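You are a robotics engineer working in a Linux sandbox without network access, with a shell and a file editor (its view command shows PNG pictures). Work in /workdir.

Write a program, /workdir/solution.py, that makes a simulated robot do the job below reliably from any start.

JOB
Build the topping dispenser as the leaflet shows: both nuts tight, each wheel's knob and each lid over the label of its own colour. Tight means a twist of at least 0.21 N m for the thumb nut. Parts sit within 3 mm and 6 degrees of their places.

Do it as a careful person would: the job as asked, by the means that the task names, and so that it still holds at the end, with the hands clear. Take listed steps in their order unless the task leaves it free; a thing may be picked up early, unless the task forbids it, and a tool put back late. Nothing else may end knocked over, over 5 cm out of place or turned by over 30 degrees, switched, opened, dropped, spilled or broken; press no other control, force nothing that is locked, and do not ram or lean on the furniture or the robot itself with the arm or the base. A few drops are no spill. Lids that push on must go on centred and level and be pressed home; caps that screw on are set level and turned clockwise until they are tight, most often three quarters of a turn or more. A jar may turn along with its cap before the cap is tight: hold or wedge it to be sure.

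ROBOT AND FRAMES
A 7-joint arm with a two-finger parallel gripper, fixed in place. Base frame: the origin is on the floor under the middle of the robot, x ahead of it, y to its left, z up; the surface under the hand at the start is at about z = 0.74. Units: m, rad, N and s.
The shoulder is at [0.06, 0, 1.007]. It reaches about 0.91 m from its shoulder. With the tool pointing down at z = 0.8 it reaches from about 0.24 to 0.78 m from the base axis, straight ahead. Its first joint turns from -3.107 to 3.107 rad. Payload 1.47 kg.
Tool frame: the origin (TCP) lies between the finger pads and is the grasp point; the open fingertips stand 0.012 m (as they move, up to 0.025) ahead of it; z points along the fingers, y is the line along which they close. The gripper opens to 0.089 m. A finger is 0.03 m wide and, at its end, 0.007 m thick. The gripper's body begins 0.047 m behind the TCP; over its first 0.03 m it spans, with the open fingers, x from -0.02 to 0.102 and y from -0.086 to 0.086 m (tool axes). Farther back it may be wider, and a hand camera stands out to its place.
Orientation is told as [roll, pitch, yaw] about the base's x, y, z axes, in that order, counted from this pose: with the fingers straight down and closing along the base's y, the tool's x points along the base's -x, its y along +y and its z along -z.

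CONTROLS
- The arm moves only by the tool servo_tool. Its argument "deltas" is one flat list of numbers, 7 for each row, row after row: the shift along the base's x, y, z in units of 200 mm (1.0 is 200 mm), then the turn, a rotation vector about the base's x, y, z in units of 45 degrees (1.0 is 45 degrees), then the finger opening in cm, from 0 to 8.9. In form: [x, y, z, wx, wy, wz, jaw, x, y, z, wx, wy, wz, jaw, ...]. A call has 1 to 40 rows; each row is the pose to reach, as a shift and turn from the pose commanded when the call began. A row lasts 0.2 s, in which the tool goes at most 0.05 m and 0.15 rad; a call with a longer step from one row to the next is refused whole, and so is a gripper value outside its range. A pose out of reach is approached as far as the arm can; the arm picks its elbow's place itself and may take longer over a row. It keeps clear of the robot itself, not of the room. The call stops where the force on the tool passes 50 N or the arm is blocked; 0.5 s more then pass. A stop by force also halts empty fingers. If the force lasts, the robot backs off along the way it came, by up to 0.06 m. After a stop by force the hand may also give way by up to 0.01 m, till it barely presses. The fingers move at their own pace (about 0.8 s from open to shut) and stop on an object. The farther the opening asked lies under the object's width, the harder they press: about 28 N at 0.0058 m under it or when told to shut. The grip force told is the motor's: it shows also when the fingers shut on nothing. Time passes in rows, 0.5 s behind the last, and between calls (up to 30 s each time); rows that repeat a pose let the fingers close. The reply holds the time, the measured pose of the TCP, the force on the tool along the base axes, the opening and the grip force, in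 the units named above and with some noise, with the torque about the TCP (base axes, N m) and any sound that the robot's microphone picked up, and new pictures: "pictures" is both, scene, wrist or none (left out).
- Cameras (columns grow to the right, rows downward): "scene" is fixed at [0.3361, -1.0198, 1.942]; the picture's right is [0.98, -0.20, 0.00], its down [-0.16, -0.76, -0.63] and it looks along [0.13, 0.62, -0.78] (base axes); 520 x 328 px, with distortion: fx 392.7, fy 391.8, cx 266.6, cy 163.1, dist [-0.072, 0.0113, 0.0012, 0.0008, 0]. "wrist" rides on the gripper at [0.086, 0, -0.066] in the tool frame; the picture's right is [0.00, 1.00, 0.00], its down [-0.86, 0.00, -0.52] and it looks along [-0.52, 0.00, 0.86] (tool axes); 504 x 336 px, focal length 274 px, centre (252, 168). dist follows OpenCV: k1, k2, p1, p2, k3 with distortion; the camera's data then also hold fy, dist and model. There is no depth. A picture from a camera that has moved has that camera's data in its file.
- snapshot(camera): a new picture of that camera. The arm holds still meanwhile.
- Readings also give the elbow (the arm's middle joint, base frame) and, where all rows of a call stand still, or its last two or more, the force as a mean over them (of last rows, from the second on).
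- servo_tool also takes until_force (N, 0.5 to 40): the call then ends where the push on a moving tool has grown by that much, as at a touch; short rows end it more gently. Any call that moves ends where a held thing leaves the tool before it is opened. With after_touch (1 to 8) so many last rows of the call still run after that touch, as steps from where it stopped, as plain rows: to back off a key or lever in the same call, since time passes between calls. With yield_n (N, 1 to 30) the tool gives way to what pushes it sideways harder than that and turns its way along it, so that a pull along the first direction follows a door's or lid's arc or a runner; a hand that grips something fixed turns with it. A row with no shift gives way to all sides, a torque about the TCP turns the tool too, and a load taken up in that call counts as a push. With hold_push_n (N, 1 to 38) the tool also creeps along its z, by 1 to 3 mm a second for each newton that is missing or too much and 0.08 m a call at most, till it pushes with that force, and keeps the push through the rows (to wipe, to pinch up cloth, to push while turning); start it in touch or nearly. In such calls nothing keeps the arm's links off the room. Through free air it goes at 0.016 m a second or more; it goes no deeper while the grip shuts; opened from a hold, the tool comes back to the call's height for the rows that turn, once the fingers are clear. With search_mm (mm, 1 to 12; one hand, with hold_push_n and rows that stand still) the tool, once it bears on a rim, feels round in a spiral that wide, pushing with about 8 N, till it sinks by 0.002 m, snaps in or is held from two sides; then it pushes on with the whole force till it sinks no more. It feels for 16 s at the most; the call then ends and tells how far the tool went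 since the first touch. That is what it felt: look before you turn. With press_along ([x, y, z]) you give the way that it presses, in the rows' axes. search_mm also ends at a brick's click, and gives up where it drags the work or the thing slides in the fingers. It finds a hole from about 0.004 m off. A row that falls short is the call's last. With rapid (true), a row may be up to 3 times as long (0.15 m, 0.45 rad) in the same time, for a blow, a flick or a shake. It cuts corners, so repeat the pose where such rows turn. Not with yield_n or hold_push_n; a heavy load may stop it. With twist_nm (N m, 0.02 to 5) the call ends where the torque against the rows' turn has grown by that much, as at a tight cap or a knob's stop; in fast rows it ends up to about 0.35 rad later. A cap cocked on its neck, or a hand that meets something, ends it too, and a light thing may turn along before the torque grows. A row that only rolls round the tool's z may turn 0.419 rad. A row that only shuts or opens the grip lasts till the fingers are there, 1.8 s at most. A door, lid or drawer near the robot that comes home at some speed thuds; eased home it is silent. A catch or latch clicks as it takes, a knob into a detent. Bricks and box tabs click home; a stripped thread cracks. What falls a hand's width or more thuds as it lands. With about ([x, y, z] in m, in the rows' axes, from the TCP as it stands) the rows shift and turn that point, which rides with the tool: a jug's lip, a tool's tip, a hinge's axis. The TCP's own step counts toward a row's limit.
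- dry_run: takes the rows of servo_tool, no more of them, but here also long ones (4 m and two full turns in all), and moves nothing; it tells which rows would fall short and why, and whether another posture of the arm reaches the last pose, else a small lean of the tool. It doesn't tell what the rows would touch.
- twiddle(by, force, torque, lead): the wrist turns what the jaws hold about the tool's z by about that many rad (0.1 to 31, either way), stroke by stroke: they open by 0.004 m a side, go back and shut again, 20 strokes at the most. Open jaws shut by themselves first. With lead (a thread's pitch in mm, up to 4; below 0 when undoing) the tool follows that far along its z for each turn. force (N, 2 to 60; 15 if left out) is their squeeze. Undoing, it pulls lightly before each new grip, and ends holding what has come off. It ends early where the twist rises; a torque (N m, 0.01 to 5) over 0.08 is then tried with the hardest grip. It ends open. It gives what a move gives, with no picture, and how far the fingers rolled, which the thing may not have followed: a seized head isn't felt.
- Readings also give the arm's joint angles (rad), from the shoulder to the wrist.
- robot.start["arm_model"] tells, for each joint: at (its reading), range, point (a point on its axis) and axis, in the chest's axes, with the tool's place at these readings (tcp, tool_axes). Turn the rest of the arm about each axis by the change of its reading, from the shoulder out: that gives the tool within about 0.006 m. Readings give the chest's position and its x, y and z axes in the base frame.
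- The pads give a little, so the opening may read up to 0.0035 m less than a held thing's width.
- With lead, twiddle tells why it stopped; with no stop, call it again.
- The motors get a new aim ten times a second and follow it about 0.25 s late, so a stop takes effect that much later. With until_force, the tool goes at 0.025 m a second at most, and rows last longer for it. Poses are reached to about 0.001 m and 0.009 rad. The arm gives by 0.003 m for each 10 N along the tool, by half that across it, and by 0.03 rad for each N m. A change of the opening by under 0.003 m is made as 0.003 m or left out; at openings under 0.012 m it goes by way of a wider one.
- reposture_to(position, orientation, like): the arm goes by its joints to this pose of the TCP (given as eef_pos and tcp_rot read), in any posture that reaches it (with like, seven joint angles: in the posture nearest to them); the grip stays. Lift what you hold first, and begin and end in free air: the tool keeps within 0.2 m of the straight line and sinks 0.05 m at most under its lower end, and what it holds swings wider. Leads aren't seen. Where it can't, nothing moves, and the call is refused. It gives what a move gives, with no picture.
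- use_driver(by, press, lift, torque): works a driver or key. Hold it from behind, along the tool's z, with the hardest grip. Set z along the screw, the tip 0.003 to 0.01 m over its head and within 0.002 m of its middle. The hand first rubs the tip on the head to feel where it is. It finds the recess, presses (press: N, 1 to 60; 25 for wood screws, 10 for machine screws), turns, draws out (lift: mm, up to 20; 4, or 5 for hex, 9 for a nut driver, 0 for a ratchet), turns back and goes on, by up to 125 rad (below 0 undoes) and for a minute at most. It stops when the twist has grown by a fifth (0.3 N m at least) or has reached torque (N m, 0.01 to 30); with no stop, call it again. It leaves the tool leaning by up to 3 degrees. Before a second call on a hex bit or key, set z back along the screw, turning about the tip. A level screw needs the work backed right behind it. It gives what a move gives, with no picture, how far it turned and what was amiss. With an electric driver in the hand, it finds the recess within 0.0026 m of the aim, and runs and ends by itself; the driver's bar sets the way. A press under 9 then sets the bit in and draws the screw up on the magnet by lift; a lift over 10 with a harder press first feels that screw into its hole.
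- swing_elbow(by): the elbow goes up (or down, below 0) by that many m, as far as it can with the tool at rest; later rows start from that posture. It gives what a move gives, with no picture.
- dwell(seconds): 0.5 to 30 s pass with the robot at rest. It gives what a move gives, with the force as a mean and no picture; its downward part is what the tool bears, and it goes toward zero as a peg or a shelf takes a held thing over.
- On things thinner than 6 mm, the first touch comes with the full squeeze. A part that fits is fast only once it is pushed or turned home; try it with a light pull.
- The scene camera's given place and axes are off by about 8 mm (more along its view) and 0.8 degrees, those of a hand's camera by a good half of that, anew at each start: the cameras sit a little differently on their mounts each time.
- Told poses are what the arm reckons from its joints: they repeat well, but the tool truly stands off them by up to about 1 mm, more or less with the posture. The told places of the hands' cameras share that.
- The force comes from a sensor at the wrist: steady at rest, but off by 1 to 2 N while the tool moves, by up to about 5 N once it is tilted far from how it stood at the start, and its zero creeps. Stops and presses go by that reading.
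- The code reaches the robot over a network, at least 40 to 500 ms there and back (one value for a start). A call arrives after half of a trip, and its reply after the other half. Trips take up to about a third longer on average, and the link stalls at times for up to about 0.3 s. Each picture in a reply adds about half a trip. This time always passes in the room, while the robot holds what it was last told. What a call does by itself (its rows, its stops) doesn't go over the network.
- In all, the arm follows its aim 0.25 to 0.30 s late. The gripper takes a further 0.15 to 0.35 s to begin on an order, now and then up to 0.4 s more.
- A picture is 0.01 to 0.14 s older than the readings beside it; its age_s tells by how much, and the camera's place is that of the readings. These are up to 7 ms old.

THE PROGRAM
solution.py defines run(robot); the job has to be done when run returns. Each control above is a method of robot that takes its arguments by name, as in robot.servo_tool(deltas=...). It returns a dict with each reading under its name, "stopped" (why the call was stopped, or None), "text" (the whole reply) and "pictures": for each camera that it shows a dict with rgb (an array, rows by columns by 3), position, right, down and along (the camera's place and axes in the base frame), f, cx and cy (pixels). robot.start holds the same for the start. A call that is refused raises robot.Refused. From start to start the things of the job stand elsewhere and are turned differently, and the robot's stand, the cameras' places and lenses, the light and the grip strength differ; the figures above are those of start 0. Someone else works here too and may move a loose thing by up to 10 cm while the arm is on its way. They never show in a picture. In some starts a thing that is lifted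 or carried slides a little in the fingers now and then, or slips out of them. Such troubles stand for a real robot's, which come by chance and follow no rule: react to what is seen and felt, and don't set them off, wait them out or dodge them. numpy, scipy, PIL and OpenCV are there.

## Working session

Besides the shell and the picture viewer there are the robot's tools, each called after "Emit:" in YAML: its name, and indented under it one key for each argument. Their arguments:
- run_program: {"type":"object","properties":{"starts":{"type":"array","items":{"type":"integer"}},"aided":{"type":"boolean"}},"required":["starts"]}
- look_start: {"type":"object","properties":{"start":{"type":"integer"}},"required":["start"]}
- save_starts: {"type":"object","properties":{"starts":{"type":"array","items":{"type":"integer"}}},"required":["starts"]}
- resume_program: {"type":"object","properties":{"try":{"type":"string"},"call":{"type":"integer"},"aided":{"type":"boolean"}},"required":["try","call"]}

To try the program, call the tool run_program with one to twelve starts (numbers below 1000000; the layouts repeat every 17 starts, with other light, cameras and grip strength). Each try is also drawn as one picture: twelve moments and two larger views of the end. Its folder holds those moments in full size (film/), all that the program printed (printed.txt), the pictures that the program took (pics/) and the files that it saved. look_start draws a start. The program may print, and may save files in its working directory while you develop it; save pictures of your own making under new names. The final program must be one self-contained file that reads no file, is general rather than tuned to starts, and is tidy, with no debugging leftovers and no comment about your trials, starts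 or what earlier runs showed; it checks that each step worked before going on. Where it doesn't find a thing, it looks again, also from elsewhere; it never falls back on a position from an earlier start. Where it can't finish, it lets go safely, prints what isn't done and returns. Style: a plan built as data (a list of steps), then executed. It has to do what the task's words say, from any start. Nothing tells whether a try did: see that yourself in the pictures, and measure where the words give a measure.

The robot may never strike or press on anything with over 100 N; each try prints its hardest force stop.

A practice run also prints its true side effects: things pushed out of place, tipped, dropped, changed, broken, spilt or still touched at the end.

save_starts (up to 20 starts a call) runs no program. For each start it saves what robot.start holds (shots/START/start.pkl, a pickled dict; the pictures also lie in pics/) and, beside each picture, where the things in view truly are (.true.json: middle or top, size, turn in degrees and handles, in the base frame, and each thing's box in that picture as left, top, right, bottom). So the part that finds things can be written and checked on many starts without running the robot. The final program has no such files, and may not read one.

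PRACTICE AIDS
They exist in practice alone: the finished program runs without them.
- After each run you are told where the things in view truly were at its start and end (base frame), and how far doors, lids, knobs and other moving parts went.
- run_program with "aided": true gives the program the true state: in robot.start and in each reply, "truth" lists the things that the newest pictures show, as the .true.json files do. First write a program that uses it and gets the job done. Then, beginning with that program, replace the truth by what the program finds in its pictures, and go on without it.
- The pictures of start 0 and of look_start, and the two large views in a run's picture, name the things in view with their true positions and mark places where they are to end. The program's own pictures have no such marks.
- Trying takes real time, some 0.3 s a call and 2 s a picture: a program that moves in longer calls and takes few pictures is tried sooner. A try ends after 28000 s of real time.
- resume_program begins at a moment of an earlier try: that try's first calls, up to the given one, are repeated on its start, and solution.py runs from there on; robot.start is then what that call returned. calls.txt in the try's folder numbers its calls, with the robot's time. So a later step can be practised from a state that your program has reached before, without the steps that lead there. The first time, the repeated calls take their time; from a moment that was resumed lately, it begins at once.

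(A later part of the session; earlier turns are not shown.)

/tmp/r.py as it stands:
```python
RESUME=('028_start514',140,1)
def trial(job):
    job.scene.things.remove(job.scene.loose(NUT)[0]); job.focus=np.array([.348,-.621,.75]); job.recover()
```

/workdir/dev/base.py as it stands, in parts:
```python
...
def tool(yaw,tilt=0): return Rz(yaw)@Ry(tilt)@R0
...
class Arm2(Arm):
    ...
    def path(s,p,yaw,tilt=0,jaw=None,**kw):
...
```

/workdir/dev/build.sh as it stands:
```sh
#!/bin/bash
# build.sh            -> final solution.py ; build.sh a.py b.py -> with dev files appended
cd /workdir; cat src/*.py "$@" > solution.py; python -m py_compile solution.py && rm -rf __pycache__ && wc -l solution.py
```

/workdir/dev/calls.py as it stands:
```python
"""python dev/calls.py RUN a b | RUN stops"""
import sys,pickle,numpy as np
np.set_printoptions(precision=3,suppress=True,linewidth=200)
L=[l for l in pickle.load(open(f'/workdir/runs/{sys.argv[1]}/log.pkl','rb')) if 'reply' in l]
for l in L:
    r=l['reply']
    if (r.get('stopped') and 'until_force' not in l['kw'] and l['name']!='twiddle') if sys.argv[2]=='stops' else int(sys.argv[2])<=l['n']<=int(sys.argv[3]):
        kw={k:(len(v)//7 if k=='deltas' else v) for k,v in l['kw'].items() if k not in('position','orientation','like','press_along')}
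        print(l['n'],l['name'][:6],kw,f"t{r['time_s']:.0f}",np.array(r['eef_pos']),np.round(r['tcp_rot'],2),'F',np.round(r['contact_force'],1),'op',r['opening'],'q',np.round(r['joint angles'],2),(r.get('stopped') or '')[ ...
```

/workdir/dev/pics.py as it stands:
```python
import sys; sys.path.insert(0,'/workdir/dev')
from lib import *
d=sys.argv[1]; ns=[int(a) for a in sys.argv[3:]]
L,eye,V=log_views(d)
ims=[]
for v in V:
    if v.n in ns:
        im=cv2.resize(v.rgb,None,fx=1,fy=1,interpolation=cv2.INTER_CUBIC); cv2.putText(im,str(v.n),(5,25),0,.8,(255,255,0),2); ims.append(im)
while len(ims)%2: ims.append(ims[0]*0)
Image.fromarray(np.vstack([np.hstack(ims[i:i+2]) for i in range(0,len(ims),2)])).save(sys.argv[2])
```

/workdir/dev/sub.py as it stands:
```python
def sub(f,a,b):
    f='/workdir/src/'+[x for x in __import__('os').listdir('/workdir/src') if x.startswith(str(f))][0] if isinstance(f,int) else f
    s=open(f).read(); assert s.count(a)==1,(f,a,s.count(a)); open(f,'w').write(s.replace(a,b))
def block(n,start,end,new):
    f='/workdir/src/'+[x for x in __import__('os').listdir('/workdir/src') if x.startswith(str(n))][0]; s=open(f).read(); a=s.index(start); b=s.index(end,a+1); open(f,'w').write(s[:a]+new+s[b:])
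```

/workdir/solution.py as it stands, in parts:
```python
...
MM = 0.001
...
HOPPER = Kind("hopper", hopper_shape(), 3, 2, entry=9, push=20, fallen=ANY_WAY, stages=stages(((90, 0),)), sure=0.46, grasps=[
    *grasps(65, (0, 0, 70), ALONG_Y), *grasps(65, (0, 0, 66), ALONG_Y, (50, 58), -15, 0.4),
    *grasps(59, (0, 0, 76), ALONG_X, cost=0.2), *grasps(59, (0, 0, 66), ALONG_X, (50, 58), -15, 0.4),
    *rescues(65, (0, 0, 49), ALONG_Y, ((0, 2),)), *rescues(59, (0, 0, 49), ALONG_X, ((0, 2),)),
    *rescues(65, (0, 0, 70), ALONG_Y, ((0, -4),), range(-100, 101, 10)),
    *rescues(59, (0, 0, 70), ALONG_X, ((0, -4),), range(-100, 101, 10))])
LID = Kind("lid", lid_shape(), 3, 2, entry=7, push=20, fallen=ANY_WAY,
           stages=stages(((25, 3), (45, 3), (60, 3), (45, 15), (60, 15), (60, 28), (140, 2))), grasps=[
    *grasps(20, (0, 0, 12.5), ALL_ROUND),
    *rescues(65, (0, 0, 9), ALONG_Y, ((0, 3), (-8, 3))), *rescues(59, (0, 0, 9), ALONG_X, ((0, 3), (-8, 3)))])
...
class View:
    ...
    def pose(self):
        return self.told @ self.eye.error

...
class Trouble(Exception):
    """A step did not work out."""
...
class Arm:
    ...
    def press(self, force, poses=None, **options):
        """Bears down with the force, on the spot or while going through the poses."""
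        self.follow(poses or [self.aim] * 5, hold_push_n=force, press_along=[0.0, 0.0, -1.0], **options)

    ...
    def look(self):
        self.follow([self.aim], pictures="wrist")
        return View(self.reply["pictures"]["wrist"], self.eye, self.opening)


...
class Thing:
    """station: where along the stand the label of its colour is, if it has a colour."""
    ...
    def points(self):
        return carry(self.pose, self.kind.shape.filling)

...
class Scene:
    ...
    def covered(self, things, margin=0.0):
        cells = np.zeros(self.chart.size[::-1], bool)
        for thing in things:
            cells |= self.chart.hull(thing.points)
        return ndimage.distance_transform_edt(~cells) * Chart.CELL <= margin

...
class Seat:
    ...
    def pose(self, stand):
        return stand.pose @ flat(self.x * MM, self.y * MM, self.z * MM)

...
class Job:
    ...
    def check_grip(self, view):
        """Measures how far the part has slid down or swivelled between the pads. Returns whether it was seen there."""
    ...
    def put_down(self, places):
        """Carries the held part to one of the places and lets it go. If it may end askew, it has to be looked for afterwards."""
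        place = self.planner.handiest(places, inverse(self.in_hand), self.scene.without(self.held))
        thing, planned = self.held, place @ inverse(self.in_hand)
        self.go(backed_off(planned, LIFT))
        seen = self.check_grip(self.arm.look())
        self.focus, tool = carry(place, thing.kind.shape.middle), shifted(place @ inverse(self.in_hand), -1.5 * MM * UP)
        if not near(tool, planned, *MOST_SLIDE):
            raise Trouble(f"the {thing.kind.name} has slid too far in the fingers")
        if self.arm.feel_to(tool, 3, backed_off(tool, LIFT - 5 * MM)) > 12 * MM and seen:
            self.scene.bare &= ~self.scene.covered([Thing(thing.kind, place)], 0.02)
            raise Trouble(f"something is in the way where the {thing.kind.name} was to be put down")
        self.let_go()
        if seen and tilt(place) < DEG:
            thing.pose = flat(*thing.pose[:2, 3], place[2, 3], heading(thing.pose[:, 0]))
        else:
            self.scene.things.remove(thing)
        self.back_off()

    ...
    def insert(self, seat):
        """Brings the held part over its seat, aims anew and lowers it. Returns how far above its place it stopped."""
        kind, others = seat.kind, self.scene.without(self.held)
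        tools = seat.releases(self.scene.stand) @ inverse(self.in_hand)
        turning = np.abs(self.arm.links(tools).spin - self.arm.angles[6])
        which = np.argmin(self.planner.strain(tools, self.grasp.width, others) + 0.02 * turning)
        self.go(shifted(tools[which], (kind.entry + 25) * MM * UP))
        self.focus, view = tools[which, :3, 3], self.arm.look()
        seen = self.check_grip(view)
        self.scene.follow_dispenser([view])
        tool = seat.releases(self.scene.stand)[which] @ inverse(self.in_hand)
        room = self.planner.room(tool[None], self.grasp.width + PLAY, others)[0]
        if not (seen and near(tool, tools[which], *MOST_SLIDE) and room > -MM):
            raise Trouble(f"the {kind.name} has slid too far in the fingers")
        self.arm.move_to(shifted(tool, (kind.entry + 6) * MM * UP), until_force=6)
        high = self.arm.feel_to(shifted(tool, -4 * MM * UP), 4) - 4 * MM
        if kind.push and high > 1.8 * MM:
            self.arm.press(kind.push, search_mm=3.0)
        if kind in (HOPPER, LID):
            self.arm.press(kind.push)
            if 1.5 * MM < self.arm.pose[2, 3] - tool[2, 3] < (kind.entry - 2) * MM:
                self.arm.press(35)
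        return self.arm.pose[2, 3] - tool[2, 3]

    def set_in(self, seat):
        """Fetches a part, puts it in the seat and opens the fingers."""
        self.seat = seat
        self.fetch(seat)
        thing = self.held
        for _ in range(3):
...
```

```bash
cd /workdir && python dev/pics.py 034_start806 v/a.png 349 354 357 359; python dev/calls.py 034_start806 350 363 | cut -c1-200
```

```text
350 servo_ {'deltas': 15, 'until_force': 6} t1169 [0.746 0.475 0.836] [-0.    0.69 -2.97] F [-0.4  1.5 -0.1] op 0.0739 q [ 0.76  1.18 -0.24  0.86 -0.26  0.52  0.76] 
351 servo_ {'deltas': 1} t1171 [0.746 0.475 0.836] [-0.    0.7  -2.97] F [-0.9  1.9  0.1] op 0.0647 q [ 0.76  1.18 -0.24  0.86 -0.27  0.52  0.76] 
352 servo_ {'deltas': 2} t1172 [0.731 0.473 0.877] [-0.    0.7  -2.97] F [-0.6  2.  -0.7] op 0.0647 q [ 0.79  1.03 -0.24  1.01 -0.28  0.52  0.76] 
353 servo_ {'deltas': 14} t1176 [0.542 0.409 0.877] [ 0.    0.7  -2.09] F [-0.9  1.2 -1.4] op 0.0647 q [-0.09  0.54  0.75  2.11 -0.35  0.   -0.23] 
354 servo_ {'deltas': 1, 'pictures': 'wrist'} t1177 [0.542 0.409 0.877] [ 0.    0.7  -2.09] F [-0.5  1.2 -1.4] op 0.0647 q [-0.09  0.54  0.75  2.11 -0.35  0.   -0.23] 
355 servo_ {'deltas': 9, 'until_force': 3} t1179 [0.546 0.414 0.857] [-0.01  0.7  -2.1 ] F [-1.2  1.1  0.9] op 0.0661 q [-0.04  0.6   0.69  2.08 -0.36 -0.03 -0.23] stopped in row 6: the force on the t
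356 servo_ {'deltas': 2} t1181 [0.541 0.405 0.885] [-0.01  0.7  -2.1 ] F [-0.6  1.2 -1.3] op 0.0661 q [-0.15  0.53  0.81  2.12 -0.34  0.03 -0.24] 
357 servo_ {'deltas': 1, 'pictures': 'wrist'} t1182 [0.541 0.405 0.885] [-0.01  0.7  -2.1 ] F [-0.4  1.1 -1. ] op 0.0661 q [-0.15  0.53  0.81  2.12 -0.34  0.03 -0.24] 
358 servo_ {'deltas': 10} t1186 [0.611 0.326 0.879] [-0.02  0.7   3.13] F [-0.8  1.3 -0.9] op 0.0661 q [ 1.23  0.52 -0.72  2.02 -0.47  0.15  1.12] 
359 servo_ {'deltas': 1, 'pictures': 'wrist'} t1187 [0.611 0.326 0.878] [-0.02  0.7   3.13] F [-0.9  1.5 -0.7] op 0.0661 q [ 1.23  0.52 -0.72  2.02 -0.47  0.15  1.12] 
360 servo_ {'deltas': 10, 'until_force': 3} t1189 [0.619 0.327 0.857] [-0.01  0.7   3.14] F [-0.9  1.2  0.8] op 0.0661 q [ 1.2   0.59 -0.7   1.99 -0.45  0.12  1.13] stopped in row 8: the force on the 
361 servo_ {'deltas': 1} t1191 [0.619 0.326 0.857] [-0.01  0.7   3.14] F [-0.9  1.6 -0.2] op 0.0739 q [ 1.2   0.58 -0.7   2.   -0.45  0.12  1.13] 
362 servo_ {'deltas': 3} t1192 [0.595 0.325 0.923] [-0.01  0.7   3.14] F [-0.7  1.7 -0.3] op 0.0739 q [ 1.32  0.39 -0.78  2.05 -0.51  0.26  1.12] 
363 servo_ {'deltas': 5} t1194 [0.594 0.326 1.11 ] [-0.01  0.7   3.14] F [-0.5  1.9  0. ] op 0.0739 q [ 1.33  0.12 -0.72  1.77 -0.46  0.74  0.89] 
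```

View /workdir/v/a.png

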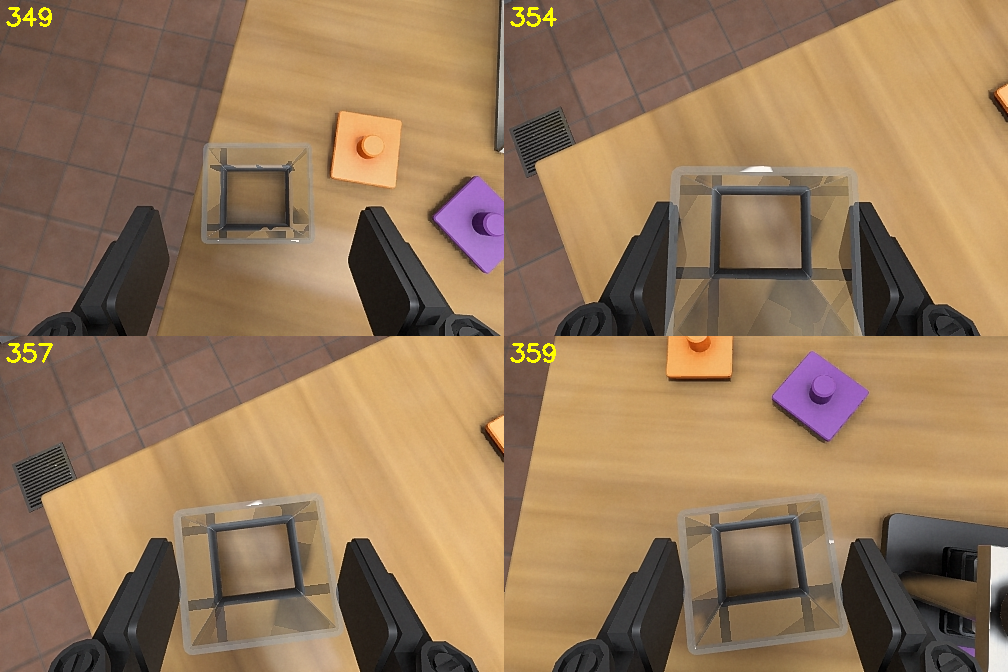

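```bash
cd /workdir && python - <<'EOF'
import sys; sys.path.insert(0,'dev')
from sub import *
sub(70,'''> 12 * MM and seen:
            self.scene.bare &= ~self.scene.covered([Thing(thing.kind, place)], 0.02)
            raise Trouble(f"something is in the way where the {thing.kind.name} was to be put down")
''','''> 12 * MM and seen:
            seen = self.check_grip(self.arm.look())
            if seen and thing.points[:, 2].min() > self.scene.table + 8 * MM:
                self.scene.bare &= ~self.scene.covered([Thing(thing.kind, place)], 0.02)
                raise Trouble(f"something is in the way where the {thing.kind.name} was to be put down")
''')
EOF
awk 'length>130' src/*.py; python dev/arity.py; dev/build.sh; head -40 solution.py; cat src/27_kinds.py | sed -n 1,147p | grep -n "#\|\"\"\"" | cut -c1-140; grep -n "open(\|pickle\|truth\|start [0-9]" solution.py
```

```text
ARITY 1266 self.chart.layers.clear()
unused ['run']
unknown set()
undefined set()
2251 solution.py
"""Builds the topping dispenser as its leaflet shows.

The hand camera finds the stand and the parts: models of their edges are fitted to its pictures. For each seat a planner
chooses a grasp and a route; a part that cannot be mounted as it lies is first set down elsewhere. Each part is measured
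before it is taken, again in the fingers, and once more in its seat. A step that goes wrong is tried again after a new
look round. The steps themselves are listed in PLAN, at the end of this file.
"""

import itertools
from contextlib import suppress
from dataclasses import dataclass, field
from functools import cached_property, lru_cache

import cv2
import numpy as np
from scipy import ndimage
from scipy.spatial.transform import Rotation

MM = 0.001
DEG = np.pi / 180
AHEAD, LEFT, UP = np.eye(3)
FINGERS_DOWN = np.diag([-1.0, 1.0, -1.0])


# ---------------------------------------------------------------- frames

def turn(vector):
    return cv2.Rodrigues(np.asarray(vector, float))[0]


def turn_vector(matrix):
    return Rotation.from_matrix(matrix[:3, :3]).as_rotvec()


def frame(position=(0, 0, 0), rotation=None):
    pose = np.eye(4)
    pose[:3, 3] = position
    if rotation is not None:
        pose[:3, :3] = rotation
    return pose
3:    """Spheres that wrap the fingers, the gripper and the camera: rows of x, y, z and radius in the tool's frame."""
16:    """The tool's pose in a part's frame. Parts are mounted with upright grasps; leaning ones reach farther."""
28:    """Grasps whose fingers reach down to the point. At heading 0 they close along y, with the camera toward -x."""
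41:    """Grasps across a long part, so far to either side of its middle."""
47:    """The same grasps for a part of this height that lies upside down."""
53:    """Grasps from all round the point, for a part that has fallen over; it lies so far aside and behind the fingertips."""
64:    """Upright, and tipped by each of the tilts toward each of the headings."""
78:    """A sort of thing.
83:    """
102:        """The pose in this attitude with the middle over the origin and the lowest point at the height."""
```

Emit:
run_program:
  starts: [901,902,904,905,907,908,911,912,913,914,916,917]

```text
start 901: the program ran to its end; ended at 1557 s after 497 calls; force stops 0; side effects: none; picture: runs/035_start901/film.png
truly, at the start (base frame, m): dispenser stand middle [0.502, -0.001, 0.801], turned -80.0 degrees; crumb tray middle [0.544, -0.352, 0.748], turned -80.0 degrees; tray grate middle [0.654, -0.372, 0.749], turned -63.0 degrees; bridge plate middle [0.387, -0.041, 0.756], turned -79.0 degrees; chute middle [0.308, 0.403, 0.77], turned -67.0 degrees; purple paddle wheel middle [0.553, -0.56, 0.757], turned 179.0 degrees; hopper middle [0.521, 0.353, 0.789], turned 9.0 degrees; purple hopper lid middle [0.639, 0.061, 0.752], turned -55.0 degrees; chute middle [0.616, 0.294, 0.77], turned 116.0 degrees; orange paddle wheel middle [0.44, -0.467, 0.757], turned -76.0 degrees; hopper middle [0.344, 0.203, 0.789], turned -2.0 degrees; orange hopper lid middle [0.718, 0.437, 0.752], turned -143.0 degrees; chute middle [0.326, 0.293, 0.77], turned 4.0 degrees; green paddle wheel middle [0.438, -0.32, 0.757], turned -27.0 degrees; hopper middle [0.489, 0.229, 0.789], turned -86.0 degrees; green hopper lid middle [0.415, 0.345, 0.752], turned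 -79.0 degrees
truly, at the end (base frame, m): dispenser stand middle [0.5, -0.001, 0.801], turned -79.0 degrees; crumb tray middle [0.508, 0.001, 0.762], turned -79.0 degrees; tray grate middle [0.508, 0.001, 0.767], turned -79.0 degrees; bridge plate middle [0.508, 0.001, 0.844], turned -79.0 degrees; chute middle [0.508, 0.001, 0.856], turned -79.0 degrees; purple paddle wheel middle [0.485, 0.077, 0.872], turned -79.0 degrees; hopper middle [0.493, 0.079, 0.927], turned -79.0 degrees; purple hopper lid middle [0.493, 0.08, 0.981], turned -79.0 degrees; chute middle [0.493, 0.08, 0.856], turned 101.0 degrees; orange paddle wheel middle [0.5, 0.0, 0.872], turned -79.0 degrees; hopper middle [0.508, 0.001, 0.927], turned 101.0 degrees; orange hopper lid middle [0.508, 0.001, 0.981], turned 101.0 degrees; chute middle [0.524, -0.077, 0.856], turned -79.0 degrees; green paddle wheel middle [0.514, -0.079, 0.872], turned -79.0 degrees; hopper middle [0.524, -0.077, 0.927], turned -79.0 degrees; green hopper lid middle [0.524, -0.077, 0.981], turned -79.0 degrees
mount the middle hopper: the part slipped out of the fingers
mount the middle hopper: the part slipped out of the fingers
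mount the middle hopper: the part slipped out of the fingers
mount the left lid: the lid was not between the fingers
The dispenser is built.

start 902: the program ran to its end; ended at 1393 s after 424 calls; force stops 0; side effects: none; picture: runs/035_start902/film.png
truly, at the start (base frame, m): dispenser stand middle [0.502, -0.023, 0.801], turned -86.0 degrees; crumb tray middle [0.488, -0.381, 0.748], turned -83.0 degrees; tray grate middle [0.751, -0.398, 0.749], turned 76.0 degrees; bridge plate middle [0.384, -0.046, 0.756], turned -85.0 degrees; chute middle [0.737, 0.346, 0.77], turned -58.0 degrees; purple paddle wheel middle [0.383, -0.387, 0.757], turned -92.0 degrees; hopper middle [0.645, 0.211, 0.789], turned 138.0 degrees; purple hopper lid middle [0.65, 0.046, 0.752], turned -121.0 degrees; chute middle [0.485, 0.396, 0.77], turned -169.0 degrees; orange paddle wheel middle [0.391, -0.496, 0.757], turned 45.0 degrees; hopper middle [0.558, 0.296, 0.789], turned -81.0 degrees; orange hopper lid middle [0.343, 0.386, 0.752], turned -146.0 degrees; chute middle [0.363, 0.18, 0.77], turned -107.0 degrees; green paddle wheel middle [0.367, -0.277, 0.757], turned 161.0 degrees; hopper middle [0.53, 0.208, 0.789], turned 162.0 degrees; green hopper lid middle [0.34, 0.298, 0.752], turned -85.0 degrees
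truly, at the end (base frame, m): dispenser stand middle [0.501, -0.023, 0.801], turned -85.0 degrees; crumb tray middle [0.509, -0.022, 0.762], turned -85.0 degrees; tray grate middle [0.509, -0.023, 0.767], turned 95.0 degrees; bridge plate middle [0.51, -0.022, 0.844], turned -85.0 degrees; purple paddle wheel middle [0.495, 0.056, 0.872], turned -85.0 degrees; hopper middle [0.504, 0.058, 0.927], turned 95.0 degrees; purple hopper lid middle [0.504, 0.058, 0.981], turned 95.0 degrees; chute middle [0.504, 0.058, 0.856], turned 95.0 degrees; orange paddle wheel middle [0.501, -0.023, 0.872], turned -86.0 degrees; hopper middle [0.51, -0.022, 0.927], turned -86.0 degrees; orange hopper lid middle [0.511, -0.021, 0.981], turned 94.0 degrees; chute middle [0.51, -0.022, 0.856], turned -86.0 degrees; hopper middle [0.517, -0.101, 0.927], turned 95.0 degrees; green hopper lid middle [0.517, -0.101, 0.981], turned -85.0 degrees; thumb nut middle [0.521, -0.17, 0.856], turned -156.0 degrees; thumb nut middle [0.497, 0.125, 0.856], turned 46.0 degrees
The dispenser is built.

start 904: the program ran to its end; ended at 1233 s after 393 calls; force stops 0; side effects: none; picture: runs/035_start904/film.png
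truly, at the start (base frame, m): dispenser stand middle [0.571, 0.013, 0.801], turned -93.0 degrees; crumb tray middle [0.512, -0.297, 0.748], turned -91.0 degrees; tray grate middle [0.608, -0.338, 0.749], turned -92.0 degrees; bridge plate middle [0.425, 0.089, 0.756], turned -96.0 degrees; chute middle [0.427, 0.413, 0.77], turned -119.0 degrees; purple paddle wheel middle [0.411, -0.251, 0.757], turned 49.0 degrees; hopper middle [0.725, 0.191, 0.789], turned -166.0 degrees; purple hopper lid middle [0.536, 0.253, 0.752], turned 178.0 degrees; chute middle [0.554, 0.341, 0.77], turned -102.0 degrees; orange paddle wheel middle [0.404, -0.493, 0.757], turned 111.0 degrees; hopper middle [0.703, 0.34, 0.789], turned 135.0 degrees; orange hopper lid middle [0.561, 0.429, 0.752], turned 69.0 degrees; chute middle [0.437, 0.311, 0.77], turned 152.0 degrees; green paddle wheel middle [0.725, -0.344, 0.757], turned 82.0 degrees; hopper middle [0.72, -0.081, 0.789], turned -54.0 degrees; green hopper lid middle [0.836, 0.319, 0.752], turned -147.0 degrees
truly, at the end (base frame, m): dispenser stand middle [0.571, 0.013, 0.801], turned -93.0 degrees; crumb tray middle [0.579, 0.012, 0.762], turned -93.0 degrees; tray grate middle [0.579, 0.012, 0.767], turned -93.0 degrees; bridge plate middle [0.579, 0.012, 0.844], turned -93.0 degrees; chute middle [0.575, -0.068, 0.856], turned -93.0 degrees; purple paddle wheel middle [0.576, 0.092, 0.872], turned -93.0 degrees; hopper middle [0.584, 0.091, 0.927], turned -93.0 degrees; purple hopper lid middle [0.584, 0.091, 0.981], turned 87.0 degrees; chute middle [0.579, 0.012, 0.856], turned -93.0 degrees; orange paddle wheel middle [0.57, 0.012, 0.872], turned -93.0 degrees; hopper middle [0.575, -0.069, 0.927], turned 87.0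 degrees; orange hopper lid middle [0.58, 0.011, 0.981], turned 87.0 degrees; chute middle [0.584, 0.092, 0.856], turned 87.0 degrees; green paddle wheel middle [0.565, -0.068, 0.872], turned -93.0 degrees; hopper middle [0.58, 0.012, 0.927], turned -93.0 degrees; green hopper lid middle [0.575, -0.069, 0.981], turned 87.0 degrees
The dispenser is built.

start 905: the program ran to its end; ended at 1394 s after 435 calls; force stops 0; side effects: none; picture: runs/035_start905/film.png
truly, at the start (base frame, m): dispenser stand middle [0.448, -0.324, 0.801], turned -93.0 degrees; crumb tray middle [0.397, -0.636, 0.748], turned -95.0 degrees; tray grate middle [0.48, -0.637, 0.749], turned -94.0 degrees; bridge plate middle [0.321, -0.306, 0.756], turned 84.0 degrees; chute middle [0.444, 0.161, 0.77], turned -84.0 degrees; purple paddle wheel middle [0.555, -0.662, 0.757], turned -14.0 degrees; hopper middle [0.59, 0.018, 0.789], turned 157.0 degrees; purple hopper lid middle [0.306, -0.084, 0.752], turned 179.0 degrees; chute middle [0.676, 0.12, 0.77], turned -55.0 degrees; orange paddle wheel middle [0.266, -0.674, 0.757], turned 60.0 degrees; hopper middle [0.59, -0.185, 0.789], turned 7.0 degrees; orange hopper lid middle [0.477, -0.015, 0.752], turned -101.0 degrees; chute middle [0.57, -0.077, 0.77], turned -1.0 degrees; green paddle wheel middle [0.312, -0.55, 0.757], turned -48.0 degrees; hopper middle [0.584, -0.314, 0.789], turned -131.0 degrees; green hopper lid middle [0.347, 0.035, 0.752], turned -141.0 degrees
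truly, at the end (base frame, m): dispenser stand middle [0.448, -0.323, 0.801], turned -93.0 degrees; crumb tray middle [0.456, -0.323, 0.762], turned -93.0 degrees; tray grate middle [0.456, -0.323, 0.767], turned 87.0 degrees; bridge plate middle [0.457, -0.324, 0.844], turned 87.0 degrees; chute middle [0.461, -0.244, 0.856], turned -93.0 degrees; purple paddle wheel middle [0.452, -0.244, 0.872], turned -93.0 degrees; hopper middle [0.461, -0.244, 0.927], turned 87.0 degrees; purple hopper lid middle [0.462, -0.244, 0.981], turned 87.0 degrees; chute middle [0.457, -0.324, 0.856], turned -93.0 degrees; orange paddle wheel middle [0.448, -0.324, 0.872], turned -93.0 degrees; hopper middle [0.457, -0.324, 0.927], turned -93.0 degrees; orange hopper lid middle [0.457, -0.324, 0.981], turned -93.0 degrees; chute middle [0.453, -0.404, 0.856], turned 87.0 degrees; green paddle wheel middle [0.444, -0.404, 0.872], turned -93.0 degrees; hopper middle [0.454, -0.405, 0.927], turned 87.0 degrees; green hopper lid middle [0.454, -0.405, 0.981], turned 87.0 degrees
mount the left thumb nut: the thumb nut was not between the fingers
The dispenser is built.

start 907: the program ran to its end; ended at 1173 s after 380 calls; force stops 0; side effects: none; picture: runs/035_start907/film.png
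truly, at the start (base frame, m): dispenser stand middle [0.462, 0.013, 0.801], turned -93.0 degrees; crumb tray middle [0.427, -0.294, 0.748], turned 84.0 degrees; tray grate middle [0.541, -0.365, 0.749], turned 103.0 degrees; bridge plate middle [0.313, 0.01, 0.756], turned -105.0 degrees; chute middle [0.414, 0.472, 0.77], turned -13.0 degrees; purple paddle wheel middle [0.292, -0.29, 0.757], turned -77.0 degrees; hopper middle [0.674, 0.414, 0.789], turned -91.0 degrees; purple hopper lid middle [0.593, 0.031, 0.752], turned -11.0 degrees; chute middle [0.425, 0.327, 0.77], turned 92.0 degrees; orange paddle wheel middle [0.331, -0.435, 0.757], turned -172.0 degrees; hopper middle [0.56, 0.333, 0.789], turned -94.0 degrees; orange hopper lid middle [0.501, 0.463, 0.752], turned -79.0 degrees; chute middle [0.384, 0.248, 0.77], turned -80.0 degrees; green paddle wheel middle [0.34, -0.216, 0.757], turned -103.0 degrees; hopper middle [0.532, 0.235, 0.789], turned -102.0 degrees; green hopper lid middle [0.687, 0.3, 0.752], turned -89.0 degrees
truly, at the end (base frame, m): dispenser stand middle [0.461, 0.013, 0.801], turned -93.0 degrees; crumb tray middle [0.469, 0.013, 0.762], turned 87.0 degrees; tray grate middle [0.469, 0.013, 0.767], turned 87.0 degrees; bridge plate middle [0.469, 0.013, 0.844], turned -93.0 degrees; hopper middle [0.465, -0.067, 0.927], turned -93.0 degrees; purple hopper lid middle [0.474, 0.094, 0.981], turned -93.0 degrees; chute middle [0.465, -0.067, 0.856], turned 87.0 degrees; orange paddle wheel middle [0.46, 0.013, 0.872], turned -94.0 degrees; hopper middle [0.469, 0.013, 0.927], turned -94.0 degrees; orange hopper lid middle [0.47, 0.013, 0.981], turned -94.0 degrees; chute middle [0.469, 0.013, 0.856], turned -94.0 degrees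; green paddle wheel middle [0.456, -0.066, 0.872], turned -93.0 degrees; hopper middle [0.474, 0.093, 0.927], turned -93.0 degrees; green hopper lid middle [0.465, -0.067, 0.981], turned -93.0 degrees; thumb nut middle [0.478, 0.161, 0.856], turned -108.0 degrees; bridge rest middle [0.341, 0.033, 0.746], turned -96.0 degrees
The dispenser is built.

start 908: the program ran to its end; ended at 1280 s after 404 calls; force stops 0; side effects: none; picture: runs/035_start908/film.png
truly, at the start (base frame, m): dispenser stand middle [0.574, 0.067, 0.801], turned -98.0 degrees; crumb tray middle [0.569, -0.305, 0.748], turned -90.0 degrees; tray grate middle [0.762, -0.288, 0.749], turned -11.0 degrees; bridge plate middle [0.425, 0.077, 0.756], turned -92.0 degrees; chute middle [0.498, 0.455, 0.77], turned 75.0 degrees; purple paddle wheel middle [0.434, -0.289, 0.757], turned -95.0 degrees; hopper middle [0.701, 0.404, 0.789], turned -174.0 degrees; purple hopper lid middle [0.761, 0.276, 0.752], turned 141.0 degrees; chute middle [0.448, 0.383, 0.77], turned -100.0 degrees; orange paddle wheel middle [0.451, -0.437, 0.757], turned 148.0 degrees; hopper middle [0.583, 0.417, 0.789], turned 97.0 degrees; orange hopper lid middle [0.812, 0.384, 0.752], turned -90.0 degrees; chute middle [0.464, 0.285, 0.77], turned -91.0 degrees; green paddle wheel middle [0.479, -0.19, 0.757], turned 164.0 degrees; hopper middle [0.553, 0.299, 0.789], turned -87.0 degrees; green hopper lid middle [0.757, 0.107, 0.752], turned -16.0 degrees
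truly, at the end (base frame, m): dispenser stand middle [0.573, 0.067, 0.801], turned -98.0 degrees; crumb tray middle [0.581, 0.065, 0.762], turned -98.0 degrees; tray grate middle [0.581, 0.065, 0.767], turned 82.0 degrees; bridge plate middle [0.581, 0.065, 0.844], turned -98.0 degrees; chute middle [0.582, 0.066, 0.856], turned -98.0 degrees; purple paddle wheel middle [0.584, 0.146, 0.872], turned -98.0 degrees; hopper middle [0.571, -0.013, 0.927], turned -98.0 degrees; purple hopper lid middle [0.594, 0.145, 0.981], turned -98.0 degrees; chute middle [0.593, 0.145, 0.856], turned -98.0 degrees; orange paddle wheel middle [0.573, 0.066, 0.872], turned -98.0 degrees; hopper middle [0.593, 0.145, 0.927], turned 82.0 degrees; orange hopper lid middle [0.583, 0.066, 0.981], turned -98.0 degrees; chute middle [0.571, -0.014, 0.856], turned 82.0 degrees; green paddle wheel middle [0.561, -0.013, 0.872], turned -98.0 degrees; hopper middle [0.582, 0.066, 0.927], turned -98.0 degrees; green hopper lid middle [0.571, -0.014, 0.981], turned -98.0 degrees
The dispenser is built.

start 911: the program ran to its end; ended at 1695 s after 521 calls; force stops 0; side effects: none; picture: runs/035_start911/film.png
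truly, at the start (base frame, m): dispenser stand middle [0.501, -0.221, 0.801], turned -132.0 degrees; crumb tray middle [0.326, -0.501, 0.748], turned -126.0 degrees; tray grate middle [0.407, -0.558, 0.749], turned 53.0 degrees; bridge plate middle [0.358, -0.154, 0.755], turned -146.0 degrees; chute middle [0.881, -0.02, 0.77], turned 0.0 degrees; purple paddle wheel middle [0.252, -0.41, 0.757], turned -157.0 degrees; hopper middle [0.81, 0.067, 0.789], turned -88.0 degrees; purple hopper lid middle [0.661, -0.279, 0.752], turned 68.0 degrees; chute middle [0.508, 0.061, 0.77], turned -8.0 degrees; orange paddle wheel middle [0.174, -0.341, 0.757], turned 127.0 degrees; hopper middle [0.83, -0.167, 0.789], turned 14.0 degrees; orange hopper lid middle [0.699, 0.184, 0.752], turned 163.0 degrees; chute middle [0.584, 0.004, 0.77], turned -117.0 degrees; green paddle wheel middle [0.542, -0.421, 0.757], turned 45.0 degrees; hopper middle [0.753, -0.059, 0.789], turned 6.0 degrees; green hopper lid middle [0.628, 0.115, 0.752], turned -117.0 degrees
truly, at the end (base frame, m): dispenser stand middle [0.5, -0.221, 0.801], turned -132.0 degrees; crumb tray middle [0.507, -0.226, 0.762], turned -132.0 degrees; tray grate middle [0.507, -0.226, 0.767], turned 48.0 degrees; bridge plate middle [0.507, -0.227, 0.844], turned -132.0 degrees; chute middle [0.453, -0.286, 0.856], turned 48.0 degrees; purple paddle wheel middle [0.554, -0.161, 0.872], turned -132.0 degrees; hopper middle [0.454, -0.286, 0.927], turned -132.0 degrees; purple hopper lid middle [0.561, -0.168, 0.981], turned 47.0 degrees; chute middle [0.507, -0.227, 0.856], turned -132.0 degrees; orange paddle wheel middle [0.5, -0.22, 0.872], turned -132.0 degrees; hopper middle [0.561, -0.167, 0.927],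 turned 47.0 degrees; orange hopper lid middle [0.508, -0.227, 0.981], turned 48.0 degrees; chute middle [0.561, -0.167, 0.856], turned -132.0 degrees; green paddle wheel middle [0.446, -0.279, 0.872], turned -132.0 degrees; hopper middle [0.507, -0.227, 0.927], turned 48.0 degrees; green hopper lid middle [0.454, -0.286, 0.981], turned -132.0 degrees
mount the left lid: the lid was not between the fingers
The dispenser is built.

start 912: the program ran to its end; ended at 1283 s after 399 calls; force stops 0; side effects: none; picture: runs/035_start912/film.png
truly, at the start (base frame, m): dispenser stand middle [0.555, -0.061, 0.801], turned -100.0 degrees; crumb tray middle [0.438, -0.396, 0.748], turned -103.0 degrees; tray grate middle [0.525, -0.426, 0.749], turned -100.0 degrees; bridge plate middle [0.406, -0.081, 0.756], turned -98.0 degrees; chute middle [0.47, 0.283, 0.77], turned 63.0 degrees; purple paddle wheel middle [0.336, -0.342, 0.757], turned -155.0 degrees; hopper middle [0.835, 0.201, 0.789], turned -101.0 degrees; purple hopper lid middle [0.6, 0.24, 0.752], turned 139.0 degrees; chute middle [0.682, 0.319, 0.77], turned 52.0 degrees; orange paddle wheel middle [0.635, -0.336, 0.757], turned -27.0 degrees; hopper middle [0.773, 0.105, 0.789], turned 144.0 degrees; orange hopper lid middle [0.864, 0.291, 0.752], turned 98.0 degrees; chute middle [0.421, 0.139, 0.77], turned 65.0 degrees; green paddle wheel middle [0.306, -0.538, 0.757], turned 138.0 degrees; hopper middle [0.67, -0.213, 0.789], turned -48.0 degrees; green hopper lid middle [0.511, 0.365, 0.752], turned 161.0 degrees
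truly, at the end (base frame, m): dispenser stand middle [0.555, -0.061, 0.801], turned -100.0 degrees; crumb tray middle [0.563, -0.063, 0.762], turned -100.0 degrees; tray grate middle [0.563, -0.064, 0.767], turned -100.0 degrees; bridge plate middle [0.563, -0.062, 0.844], turned -100.0 degrees; chute middle [0.563, -0.062, 0.856], turned 80.0 degrees; purple paddle wheel middle [0.569, 0.019, 0.872], turned -100.0 degrees; hopper middle [0.55, -0.14, 0.927], turned -99.0 degrees; purple hopper lid middle [0.579, 0.018, 0.981], turned 79.0 degrees; chute middle [0.55, -0.14, 0.856], turned 80.0 degrees; orange paddle wheel middle [0.554, -0.06, 0.872], turned -100.0 degrees; hopper middle [0.564, -0.062, 0.927], turned -100.0 degrees; orange hopper lid middle [0.564, -0.061, 0.981], turned 80.0 degrees; chute middle [0.578, 0.017, 0.856], turned 80.0 degrees; green paddle wheel middle [0.54, -0.139, 0.872], turned -100.0 degrees; hopper middle [0.578, 0.018, 0.927], turned 79.0 degrees; green hopper lid middle [0.55, -0.14, 0.981], turned 81.0 degrees
The dispenser is built.

start 913: the program ran to its end; ended at 1343 s after 430 calls; force stops 0; side effects: none; picture: runs/035_start913/film.png
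truly, at the start (base frame, m): dispenser stand middle [0.388, 0.289, 0.801], turned -80.0 degrees; crumb tray middle [0.454, -0.025, 0.748], turned -90.0 degrees; tray grate middle [0.648, 0.036, 0.749], turned 97.0 degrees; bridge plate middle [0.256, 0.323, 0.756], turned -78.0 degrees; chute middle [0.237, 0.604, 0.77], turned 2.0 degrees; purple paddle wheel middle [0.343, -0.042, 0.757], turned -84.0 degrees; hopper middle [0.405, 0.736, 0.789], turned 105.0 degrees; purple hopper lid middle [0.329, 0.507, 0.752], turned -78.0 degrees; chute middle [0.172, 0.525, 0.77], turned -90.0 degrees; orange paddle wheel middle [0.355, -0.19, 0.757], turned 158.0 degrees; hopper middle [0.449, 0.648, 0.789], turned -79.0 degrees; orange hopper lid middle [0.192, 0.692, 0.752], turned -107.0 degrees; chute middle [0.579, 0.397, 0.77], turned -54.0 degrees; green paddle wheel middle [0.293, 0.025, 0.757], turned -108.0 degrees; hopper middle [0.452, 0.552, 0.789], turned -73.0 degrees; green hopper lid middle [0.334, 0.627, 0.752], turned -91.0 degrees
truly, at the end (base frame, m): dispenser stand middle [0.388, 0.289, 0.801], turned -81.0 degrees; crumb tray middle [0.396, 0.29, 0.762], turned -81.0 degrees; tray grate middle [0.396, 0.291, 0.767], turned 99.0 degrees; bridge plate middle [0.396, 0.29, 0.844], turned -81.0 degrees; chute middle [0.397, 0.291, 0.856], turned -81.0 degrees; purple paddle wheel middle [0.374, 0.369, 0.872], turned -81.0 degrees; hopper middle [0.41, 0.212, 0.927], turned 99.0 degrees; purple hopper lid middle [0.384, 0.371, 0.981], turned -81.0 degrees; orange paddle wheel middle [0.387, 0.29, 0.872], turned -81.0 degrees; hopper middle [0.397, 0.291, 0.927], turned -81.0 degrees; orange hopper lid middle [0.398, 0.292, 0.981], turned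 -81.0 degrees; chute middle [0.384, 0.37, 0.856], turned -81.0 degrees; green paddle wheel middle [0.401, 0.211, 0.872], turned -81.0 degrees; hopper middle [0.384, 0.37, 0.927], turned -81.0 degrees; green hopper lid middle [0.411, 0.213, 0.981], turned -81.0 degrees; thumb nut middle [0.371, 0.436, 0.856], turned -99.0 degrees
Not sure that the right hopper is still in its place.
The dispenser is built.

start 914: the program ran to its end; ended at 1337 s after 386 calls; force stops 0; side effects: none; picture: runs/035_start914/film.png
truly, at the start (base frame, m): dispenser stand middle [0.343, -0.383, 0.801], turned -143.0 degrees; crumb tray middle [0.024, -0.592, 0.748], turned -142.0 degrees; tray grate middle [0.117, -0.632, 0.749], turned -146.0 degrees; bridge plate middle [0.249, -0.28, 0.756], turned -143.0 degrees; chute middle [0.759, -0.431, 0.77], turned -49.0 degrees; purple paddle wheel middle [0.042, -0.483, 0.757], turned 123.0 degrees; hopper middle [0.579, -0.027, 0.789], turned -131.0 degrees; purple hopper lid middle [0.379, -0.55, 0.752], turned 72.0 degrees; chute middle [0.5, -0.097, 0.77], turned 153.0 degrees; orange paddle wheel middle [-0.118, -0.559, 0.757], turned 157.0 degrees; hopper middle [0.645, -0.356, 0.789], turned 23.0 degrees; orange hopper lid middle [0.662, -0.158, 0.752], turned -51.0 degrees; chute middle [0.421, -0.14, 0.77], turned -135.0 degrees; green paddle wheel middle [0.027, -0.394, 0.757], turned 45.0 degrees; hopper middle [0.69, -0.258, 0.789], turned 128.0 degrees; green hopper lid middle [0.544, -0.24, 0.752], turned -9.0 degrees
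truly, at the end (base frame, m): dispenser stand middle [0.343, -0.383, 0.801], turned -143.0 degrees; crumb tray middle [0.347, -0.39, 0.762], turned -143.0 degrees; tray grate middle [0.347, -0.39, 0.767], turned -143.0 degrees; bridge plate middle [0.348, -0.391, 0.844], turned -143.0 degrees; purple paddle wheel middle [0.406, -0.335, 0.872], turned -143.0 degrees; hopper middle [0.348, -0.39, 0.927], turned -142.0 degrees; purple hopper lid middle [0.412, -0.342, 0.981], turned 37.0 degrees; chute middle [0.348, -0.39, 0.856], turned -143.0 degrees; orange paddle wheel middle [0.343, -0.382, 0.872], turned -143.0 degrees; hopper middle [0.284, -0.438, 0.927], turned 37.0 degrees; orange hopper lid middle [0.349, -0.391, 0.981], turned -142.0 degrees; chute middle [0.412, -0.342, 0.856], turned -143.0 degrees; hopper middle [0.412, -0.342, 0.927], turned 37.0 degrees; green hopper lid middle [0.285, -0.439, 0.981], turned 37.0 degrees; thumb nut middle [0.23, -0.479, 0.856], turned 97.0 degrees; thumb nut middle [0.466, -0.3, 0.856], turned 159.0 degrees
The dispenser is built.

start 916: the program ran to its end; ended at 1386 s after 411 calls; force stops 0; side effects: none; picture: runs/035_start916/film.png
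truly, at the start (base frame, m): dispenser stand middle [0.476, 0.024, 0.801], turned -100.0 degrees; crumb tray middle [0.382, -0.278, 0.748], turned -103.0 degrees; tray grate middle [0.474, -0.321, 0.749], turned -92.0 degrees; bridge plate middle [0.348, 0.078, 0.756], turned -102.0 degrees; chute middle [0.439, 0.509, 0.77], turned 48.0 degrees; purple paddle wheel middle [0.303, -0.199, 0.757], turned -25.0 degrees; hopper middle [0.711, 0.413, 0.789], turned 14.0 degrees; purple hopper lid middle [0.625, 0.314, 0.752], turned -38.0 degrees; chute middle [0.582, 0.226, 0.77], turned 3.0 degrees; orange paddle wheel middle [0.311, -0.462, 0.757], turned -58.0 degrees; hopper middle [0.714, 0.208, 0.789], turned -159.0 degrees; orange hopper lid middle [0.601, 0.446, 0.752], turned 172.0 degrees; chute middle [0.36, 0.306, 0.77], turned 49.0 degrees; green paddle wheel middle [0.258, -0.324, 0.757], turned 84.0 degrees; hopper middle [0.66, 0.014, 0.789], turned -22.0 degrees; green hopper lid middle [0.476, 0.336, 0.752], turned -163.0 degrees
truly, at the end (base frame, m): dispenser stand middle [0.476, 0.024, 0.801], turned -100.0 degrees; crumb tray middle [0.484, 0.022, 0.762], turned -100.0 degrees; tray grate middle [0.483, 0.023, 0.767], turned -100.0 degrees; bridge plate middle [0.484, 0.023, 0.844], turned -100.0 degrees; chute middle [0.485, 0.023, 0.856], turned 80.0 degrees; purple paddle wheel middle [0.49, 0.104, 0.872], turned -100.0 degrees; hopper middle [0.471, -0.056, 0.927], turned 79.0 degrees; purple hopper lid middle [0.5, 0.103, 0.981], turned -100.0 degrees; chute middle [0.471, -0.056, 0.856], turned -101.0 degrees; orange paddle wheel middle [0.475, 0.025, 0.872], turned -100.0 degrees; hopper middle [0.499, 0.103, 0.927], turned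 -100.0 degrees; orange hopper lid middle [0.486, 0.024, 0.981], turned 80.0 degrees; green paddle wheel middle [0.462, -0.054, 0.872], turned -101.0 degrees; hopper middle [0.485, 0.024, 0.927], turned 80.0 degrees; green hopper lid middle [0.471, -0.055, 0.981], turned 79.0 degrees; thumb nut middle [0.458, -0.123, 0.856], turned -88.0 degrees
mount the left paddle wheel: the paddle wheel was not between the fingers
The dispenser is built.

start 917: the program ran to its end; ended at 1470 s after 484 calls; force stops 0; side effects: none; picture: runs/035_start917/film.png
truly, at the start (base frame, m): dispenser stand middle [0.588, 0.048, 0.801], turned -96.0 degrees; crumb tray middle [0.604, -0.324, 0.748], turned -70.0 degrees; tray grate middle [0.737, -0.311, 0.749], turned -79.0 degrees; bridge plate middle [0.425, 0.008, 0.756], turned -83.0 degrees; chute middle [0.431, 0.489, 0.77], turned -150.0 degrees; purple paddle wheel middle [0.428, -0.272, 0.757], turned -50.0 degrees; hopper middle [0.632, 0.426, 0.789], turned -89.0 degrees; purple hopper lid middle [0.591, 0.297, 0.752], turned -84.0 degrees; chute middle [0.417, 0.376, 0.77], turned 147.0 degrees; orange paddle wheel middle [0.463, -0.355, 0.757], turned -88.0 degrees; hopper middle [0.691, 0.33, 0.789], turned 44.0 degrees; orange hopper lid middle [0.526, 0.491, 0.752], turned 146.0 degrees; chute middle [0.418, 0.282, 0.77], turned -100.0 degrees; green paddle wheel middle [0.446, -0.459, 0.757], turned 154.0 degrees; hopper middle [0.856, 0.333, 0.789], turned 113.0 degrees; green hopper lid middle [0.515, 0.387, 0.752], turned -88.0 degrees
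truly, at the end (base frame, m): dispenser stand middle [0.588, 0.048, 0.801], turned -96.0 degrees; crumb tray middle [0.596, 0.047, 0.762], turned -96.0 degrees; tray grate middle [0.596, 0.047, 0.767], turned -96.0 degrees; bridge plate middle [0.596, 0.048, 0.844], turned -97.0 degrees; chute middle [0.587, -0.031, 0.856], turned 83.0 degrees; purple paddle wheel middle [0.596, 0.127, 0.872], turned -97.0 degrees; hopper middle [0.587, -0.031, 0.927], turned -97.0 degrees; purple hopper lid middle [0.606, 0.127, 0.981], turned -96.0 degrees; chute middle [0.605, 0.127, 0.856], turned 83.0 degrees; orange paddle wheel middle [0.587, 0.049, 0.872], turned -95.0 degrees; hopper middle [0.596, 0.048, 0.927], turned 85.0 degrees; orange hopper lid middle [0.596, 0.048, 0.981], turned 85.0 degrees; chute middle [0.596, 0.048, 0.856], turned -95.0 degrees; green paddle wheel middle [0.578, -0.031, 0.872], turned -97.0 degrees; hopper middle [0.605, 0.127, 0.927], turned 84.0 degrees; green hopper lid middle [0.587, -0.032, 0.981], turned -97.0 degrees
mount the crumb tray: the crumb tray was not between the fingers
mount the left paddle wheel: a move ended early: stopped in row 16: the force on the tool changed by as much as was asked; the commanded pose now lies on the row's line, as far along as the tool got
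mount the right paddle wheel: a move ended early: stopped in row 3: the force on the tool changed by as much as was asked; the commanded pose now lies on the row's line, as far along as the tool got
The dispenser is built.
```

```bash
cd /workdir && cp solution.py /tmp/final_035.py && cp -r src /tmp/src_035
cat dev/resume.py; grep "MOUNT hopper -80" runs/034_start801/note.txt; grep "CONFIRMED \(chute\|hopper\|lid\|bridge\)" runs/034_start801/note.txt
python - <<'EOF'
import sys; sys.path.insert(0,'dev')
from sub import *
sub(70,'''        if kind in (HOPPER, LID):
            self.arm.press(kind.push)
            if 1.5 * MM < self.arm.pose[2, 3] - tool[2, 3] < (kind.entry - 2) * MM:
                self.arm.press(35)
        return self.arm.pose[2, 3] - tool[2, 3]
''','''        if kind in (HOPPER, LID):
            self.press_home(kind, tool)
        return self.arm.pose[2, 3] - tool[2, 3]

    def press_home(self, kind, tool):
        """The arm gives sideways as it presses, and takes the stack along within its play; easing off brings it back."""
        self.arm.press(kind.push)
        if 1.5 * MM < self.arm.pose[2, 3] - tool[2, 3] < (kind.entry - 2) * MM:
            self.arm.press(35)
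        self.arm.press(1.5, [self.arm.aim] * 10)
''')
EOF
python dev/calls.py 035_start917 0 1 2>/dev/null | head -1; grep -n "force on the tool" runs/035_start917/calls.txt | head -0; head -3 runs/035_start917/calls.txt
```

```text
# ---- dev: resume with the logged state. RESUME = (run, call, seats to do)
def resumed(robot):
    global REC
    d, n, _ = RESUME; L = pickle.load(open(f'/workdir/runs/{d}/log.pkl', 'rb')); now = robot.start
    REC = Rec(robot); REC.start = L[0]['reply']; REC.n = n; LOG[0] = L[0]
    job = Job(REC, BASE_SEATS+BRIDGE_SEATS+UPPER_SEATS); sc = job.scene; st = [l for l in L if l['name'] == 'state' and l['n'] <= n][-1]
    job.arm.note(now); job.arm.aim = job.arm.pose; job.arm.eye.error = st['error']; job.arm.jaw = now['opening']
    sc.things = [Thing(KINDS[a], b, c, e) for a, b, c, e in st['things']]; sc.stand = sc.things[0]
    for k, v in st['attrs'].items(): setattr(sc, k, v)
    low, size = st['chart']; sc.chart = Chart([], low, low + 1, sc.table); sc.chart.size = size
    sc.bare, sc.area = (np.unpackbits(st[k])[:size.prod()].reshape(size[::-1]) > 0 for k in ('bare', 'area'))
    for s in job.planner.seats:
        for t in sc.built():
            if t.kind is s.kind and length(t.pose[:3, 3] - s.pose(sc.stand)[:3, 3]) < .02: sc.filled[s] = t
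    return job
def run(robot):
    job = resumed(robot)
    try:
        if 'trial' in globals(): trial(job)
        for step in [p for p in PLAN if len(p) > 2 and p[2] not in job.scene.filled][:RESUME[2]]: print(step[0], carry_out(job, *step))
    except Exception: print(traceback.format_exc()[-600:])
    finally: save_log()
[255] MOUNT hopper -80 t 916.0
[116]   CONFIRMED bridge plate [-0.1  1.2 -0.9] [  -0.5    0.7 -179.9]
[179]   CONFIRMED chute [-0.6  0.7 -1.2] [-0.1  0.1 -0. ]
[194]   CONFIRMED chute [ 0.5  0.6 -0.6] [ 0.   0.4 -0. ]
[209]   CONFIRMED chute [ 0.2  0.8 -0.7] [  0.2   0.  180. ]
[271]   CONFIRMED hopper [ 1.5  1.3 -0.5] [   0.7    0.5 -179.8]
[287]   CONFIRMED hopper [-0.4  2.1 -1.1] [0.3 0.4 0. ]
[313]   CONFIRMED hopper [ 0.9  1.8 -0.5] [ -0.   -0.4 179.7]
[363]   CONFIRMED lid [ 0.1  1.4 -0.3] [   0.4    1.  -179.7]
[389]   CONFIRMED lid [ 0.6  0.9 -0.1] [ -1.3  -1.5 179.7]
[405]   CONFIRMED lid [0.5 1.3 0. ] [ -0.3  -1.2 180. ]
1 0.8 s servo_tool
2 3.1 s reposture_to
3 6.0 s servo_tool
```

```bash
cd /workdir && echo "RESUME=('034_start801',255,6)" > /tmp/r.py && dev/build.sh dev/wrap.py dev/trace.py dev/resume.py /tmp/r.py; cat dev/raw.py; ls runs/035_start917/pics | wc -l
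```

```text
2378 solution.py
"""untraced runs: python dev/raw.py RUN a b [zmax] -> tool poses of pictures, sheet v/raw.png"""
import sys,glob,json; sys.path.insert(0,'/workdir/dev')
from sheet import *
ims=[];names=[]; a,b=map(int,sys.argv[2:4]); zmax=float(sys.argv[4]) if len(sys.argv)>4 else 9
for f in sorted(glob.glob(f'runs/{sys.argv[1]}/pics/*wrist.png')):
    n=int(f.split('/')[-1][:3]); j=json.load(open(f[:-3]+'json')); al,d=np.array(j['along']),np.array(j['down']); z=.86*al-.52*d; x=-.52*al-.86*d; p=np.array(j['position'])-.086*x+.066*z
    if a<=n<=b and p[2]<zmax: ims.append(Image.open(f).resize((378,252))); names.append(str(n)); print(n,p.round(3),round(np.degrees(np.arccos(-z[2]/np.linalg.norm(z)))),end=' | ')
sheet(ims[:12],'v/raw.png',3,names)
288
```

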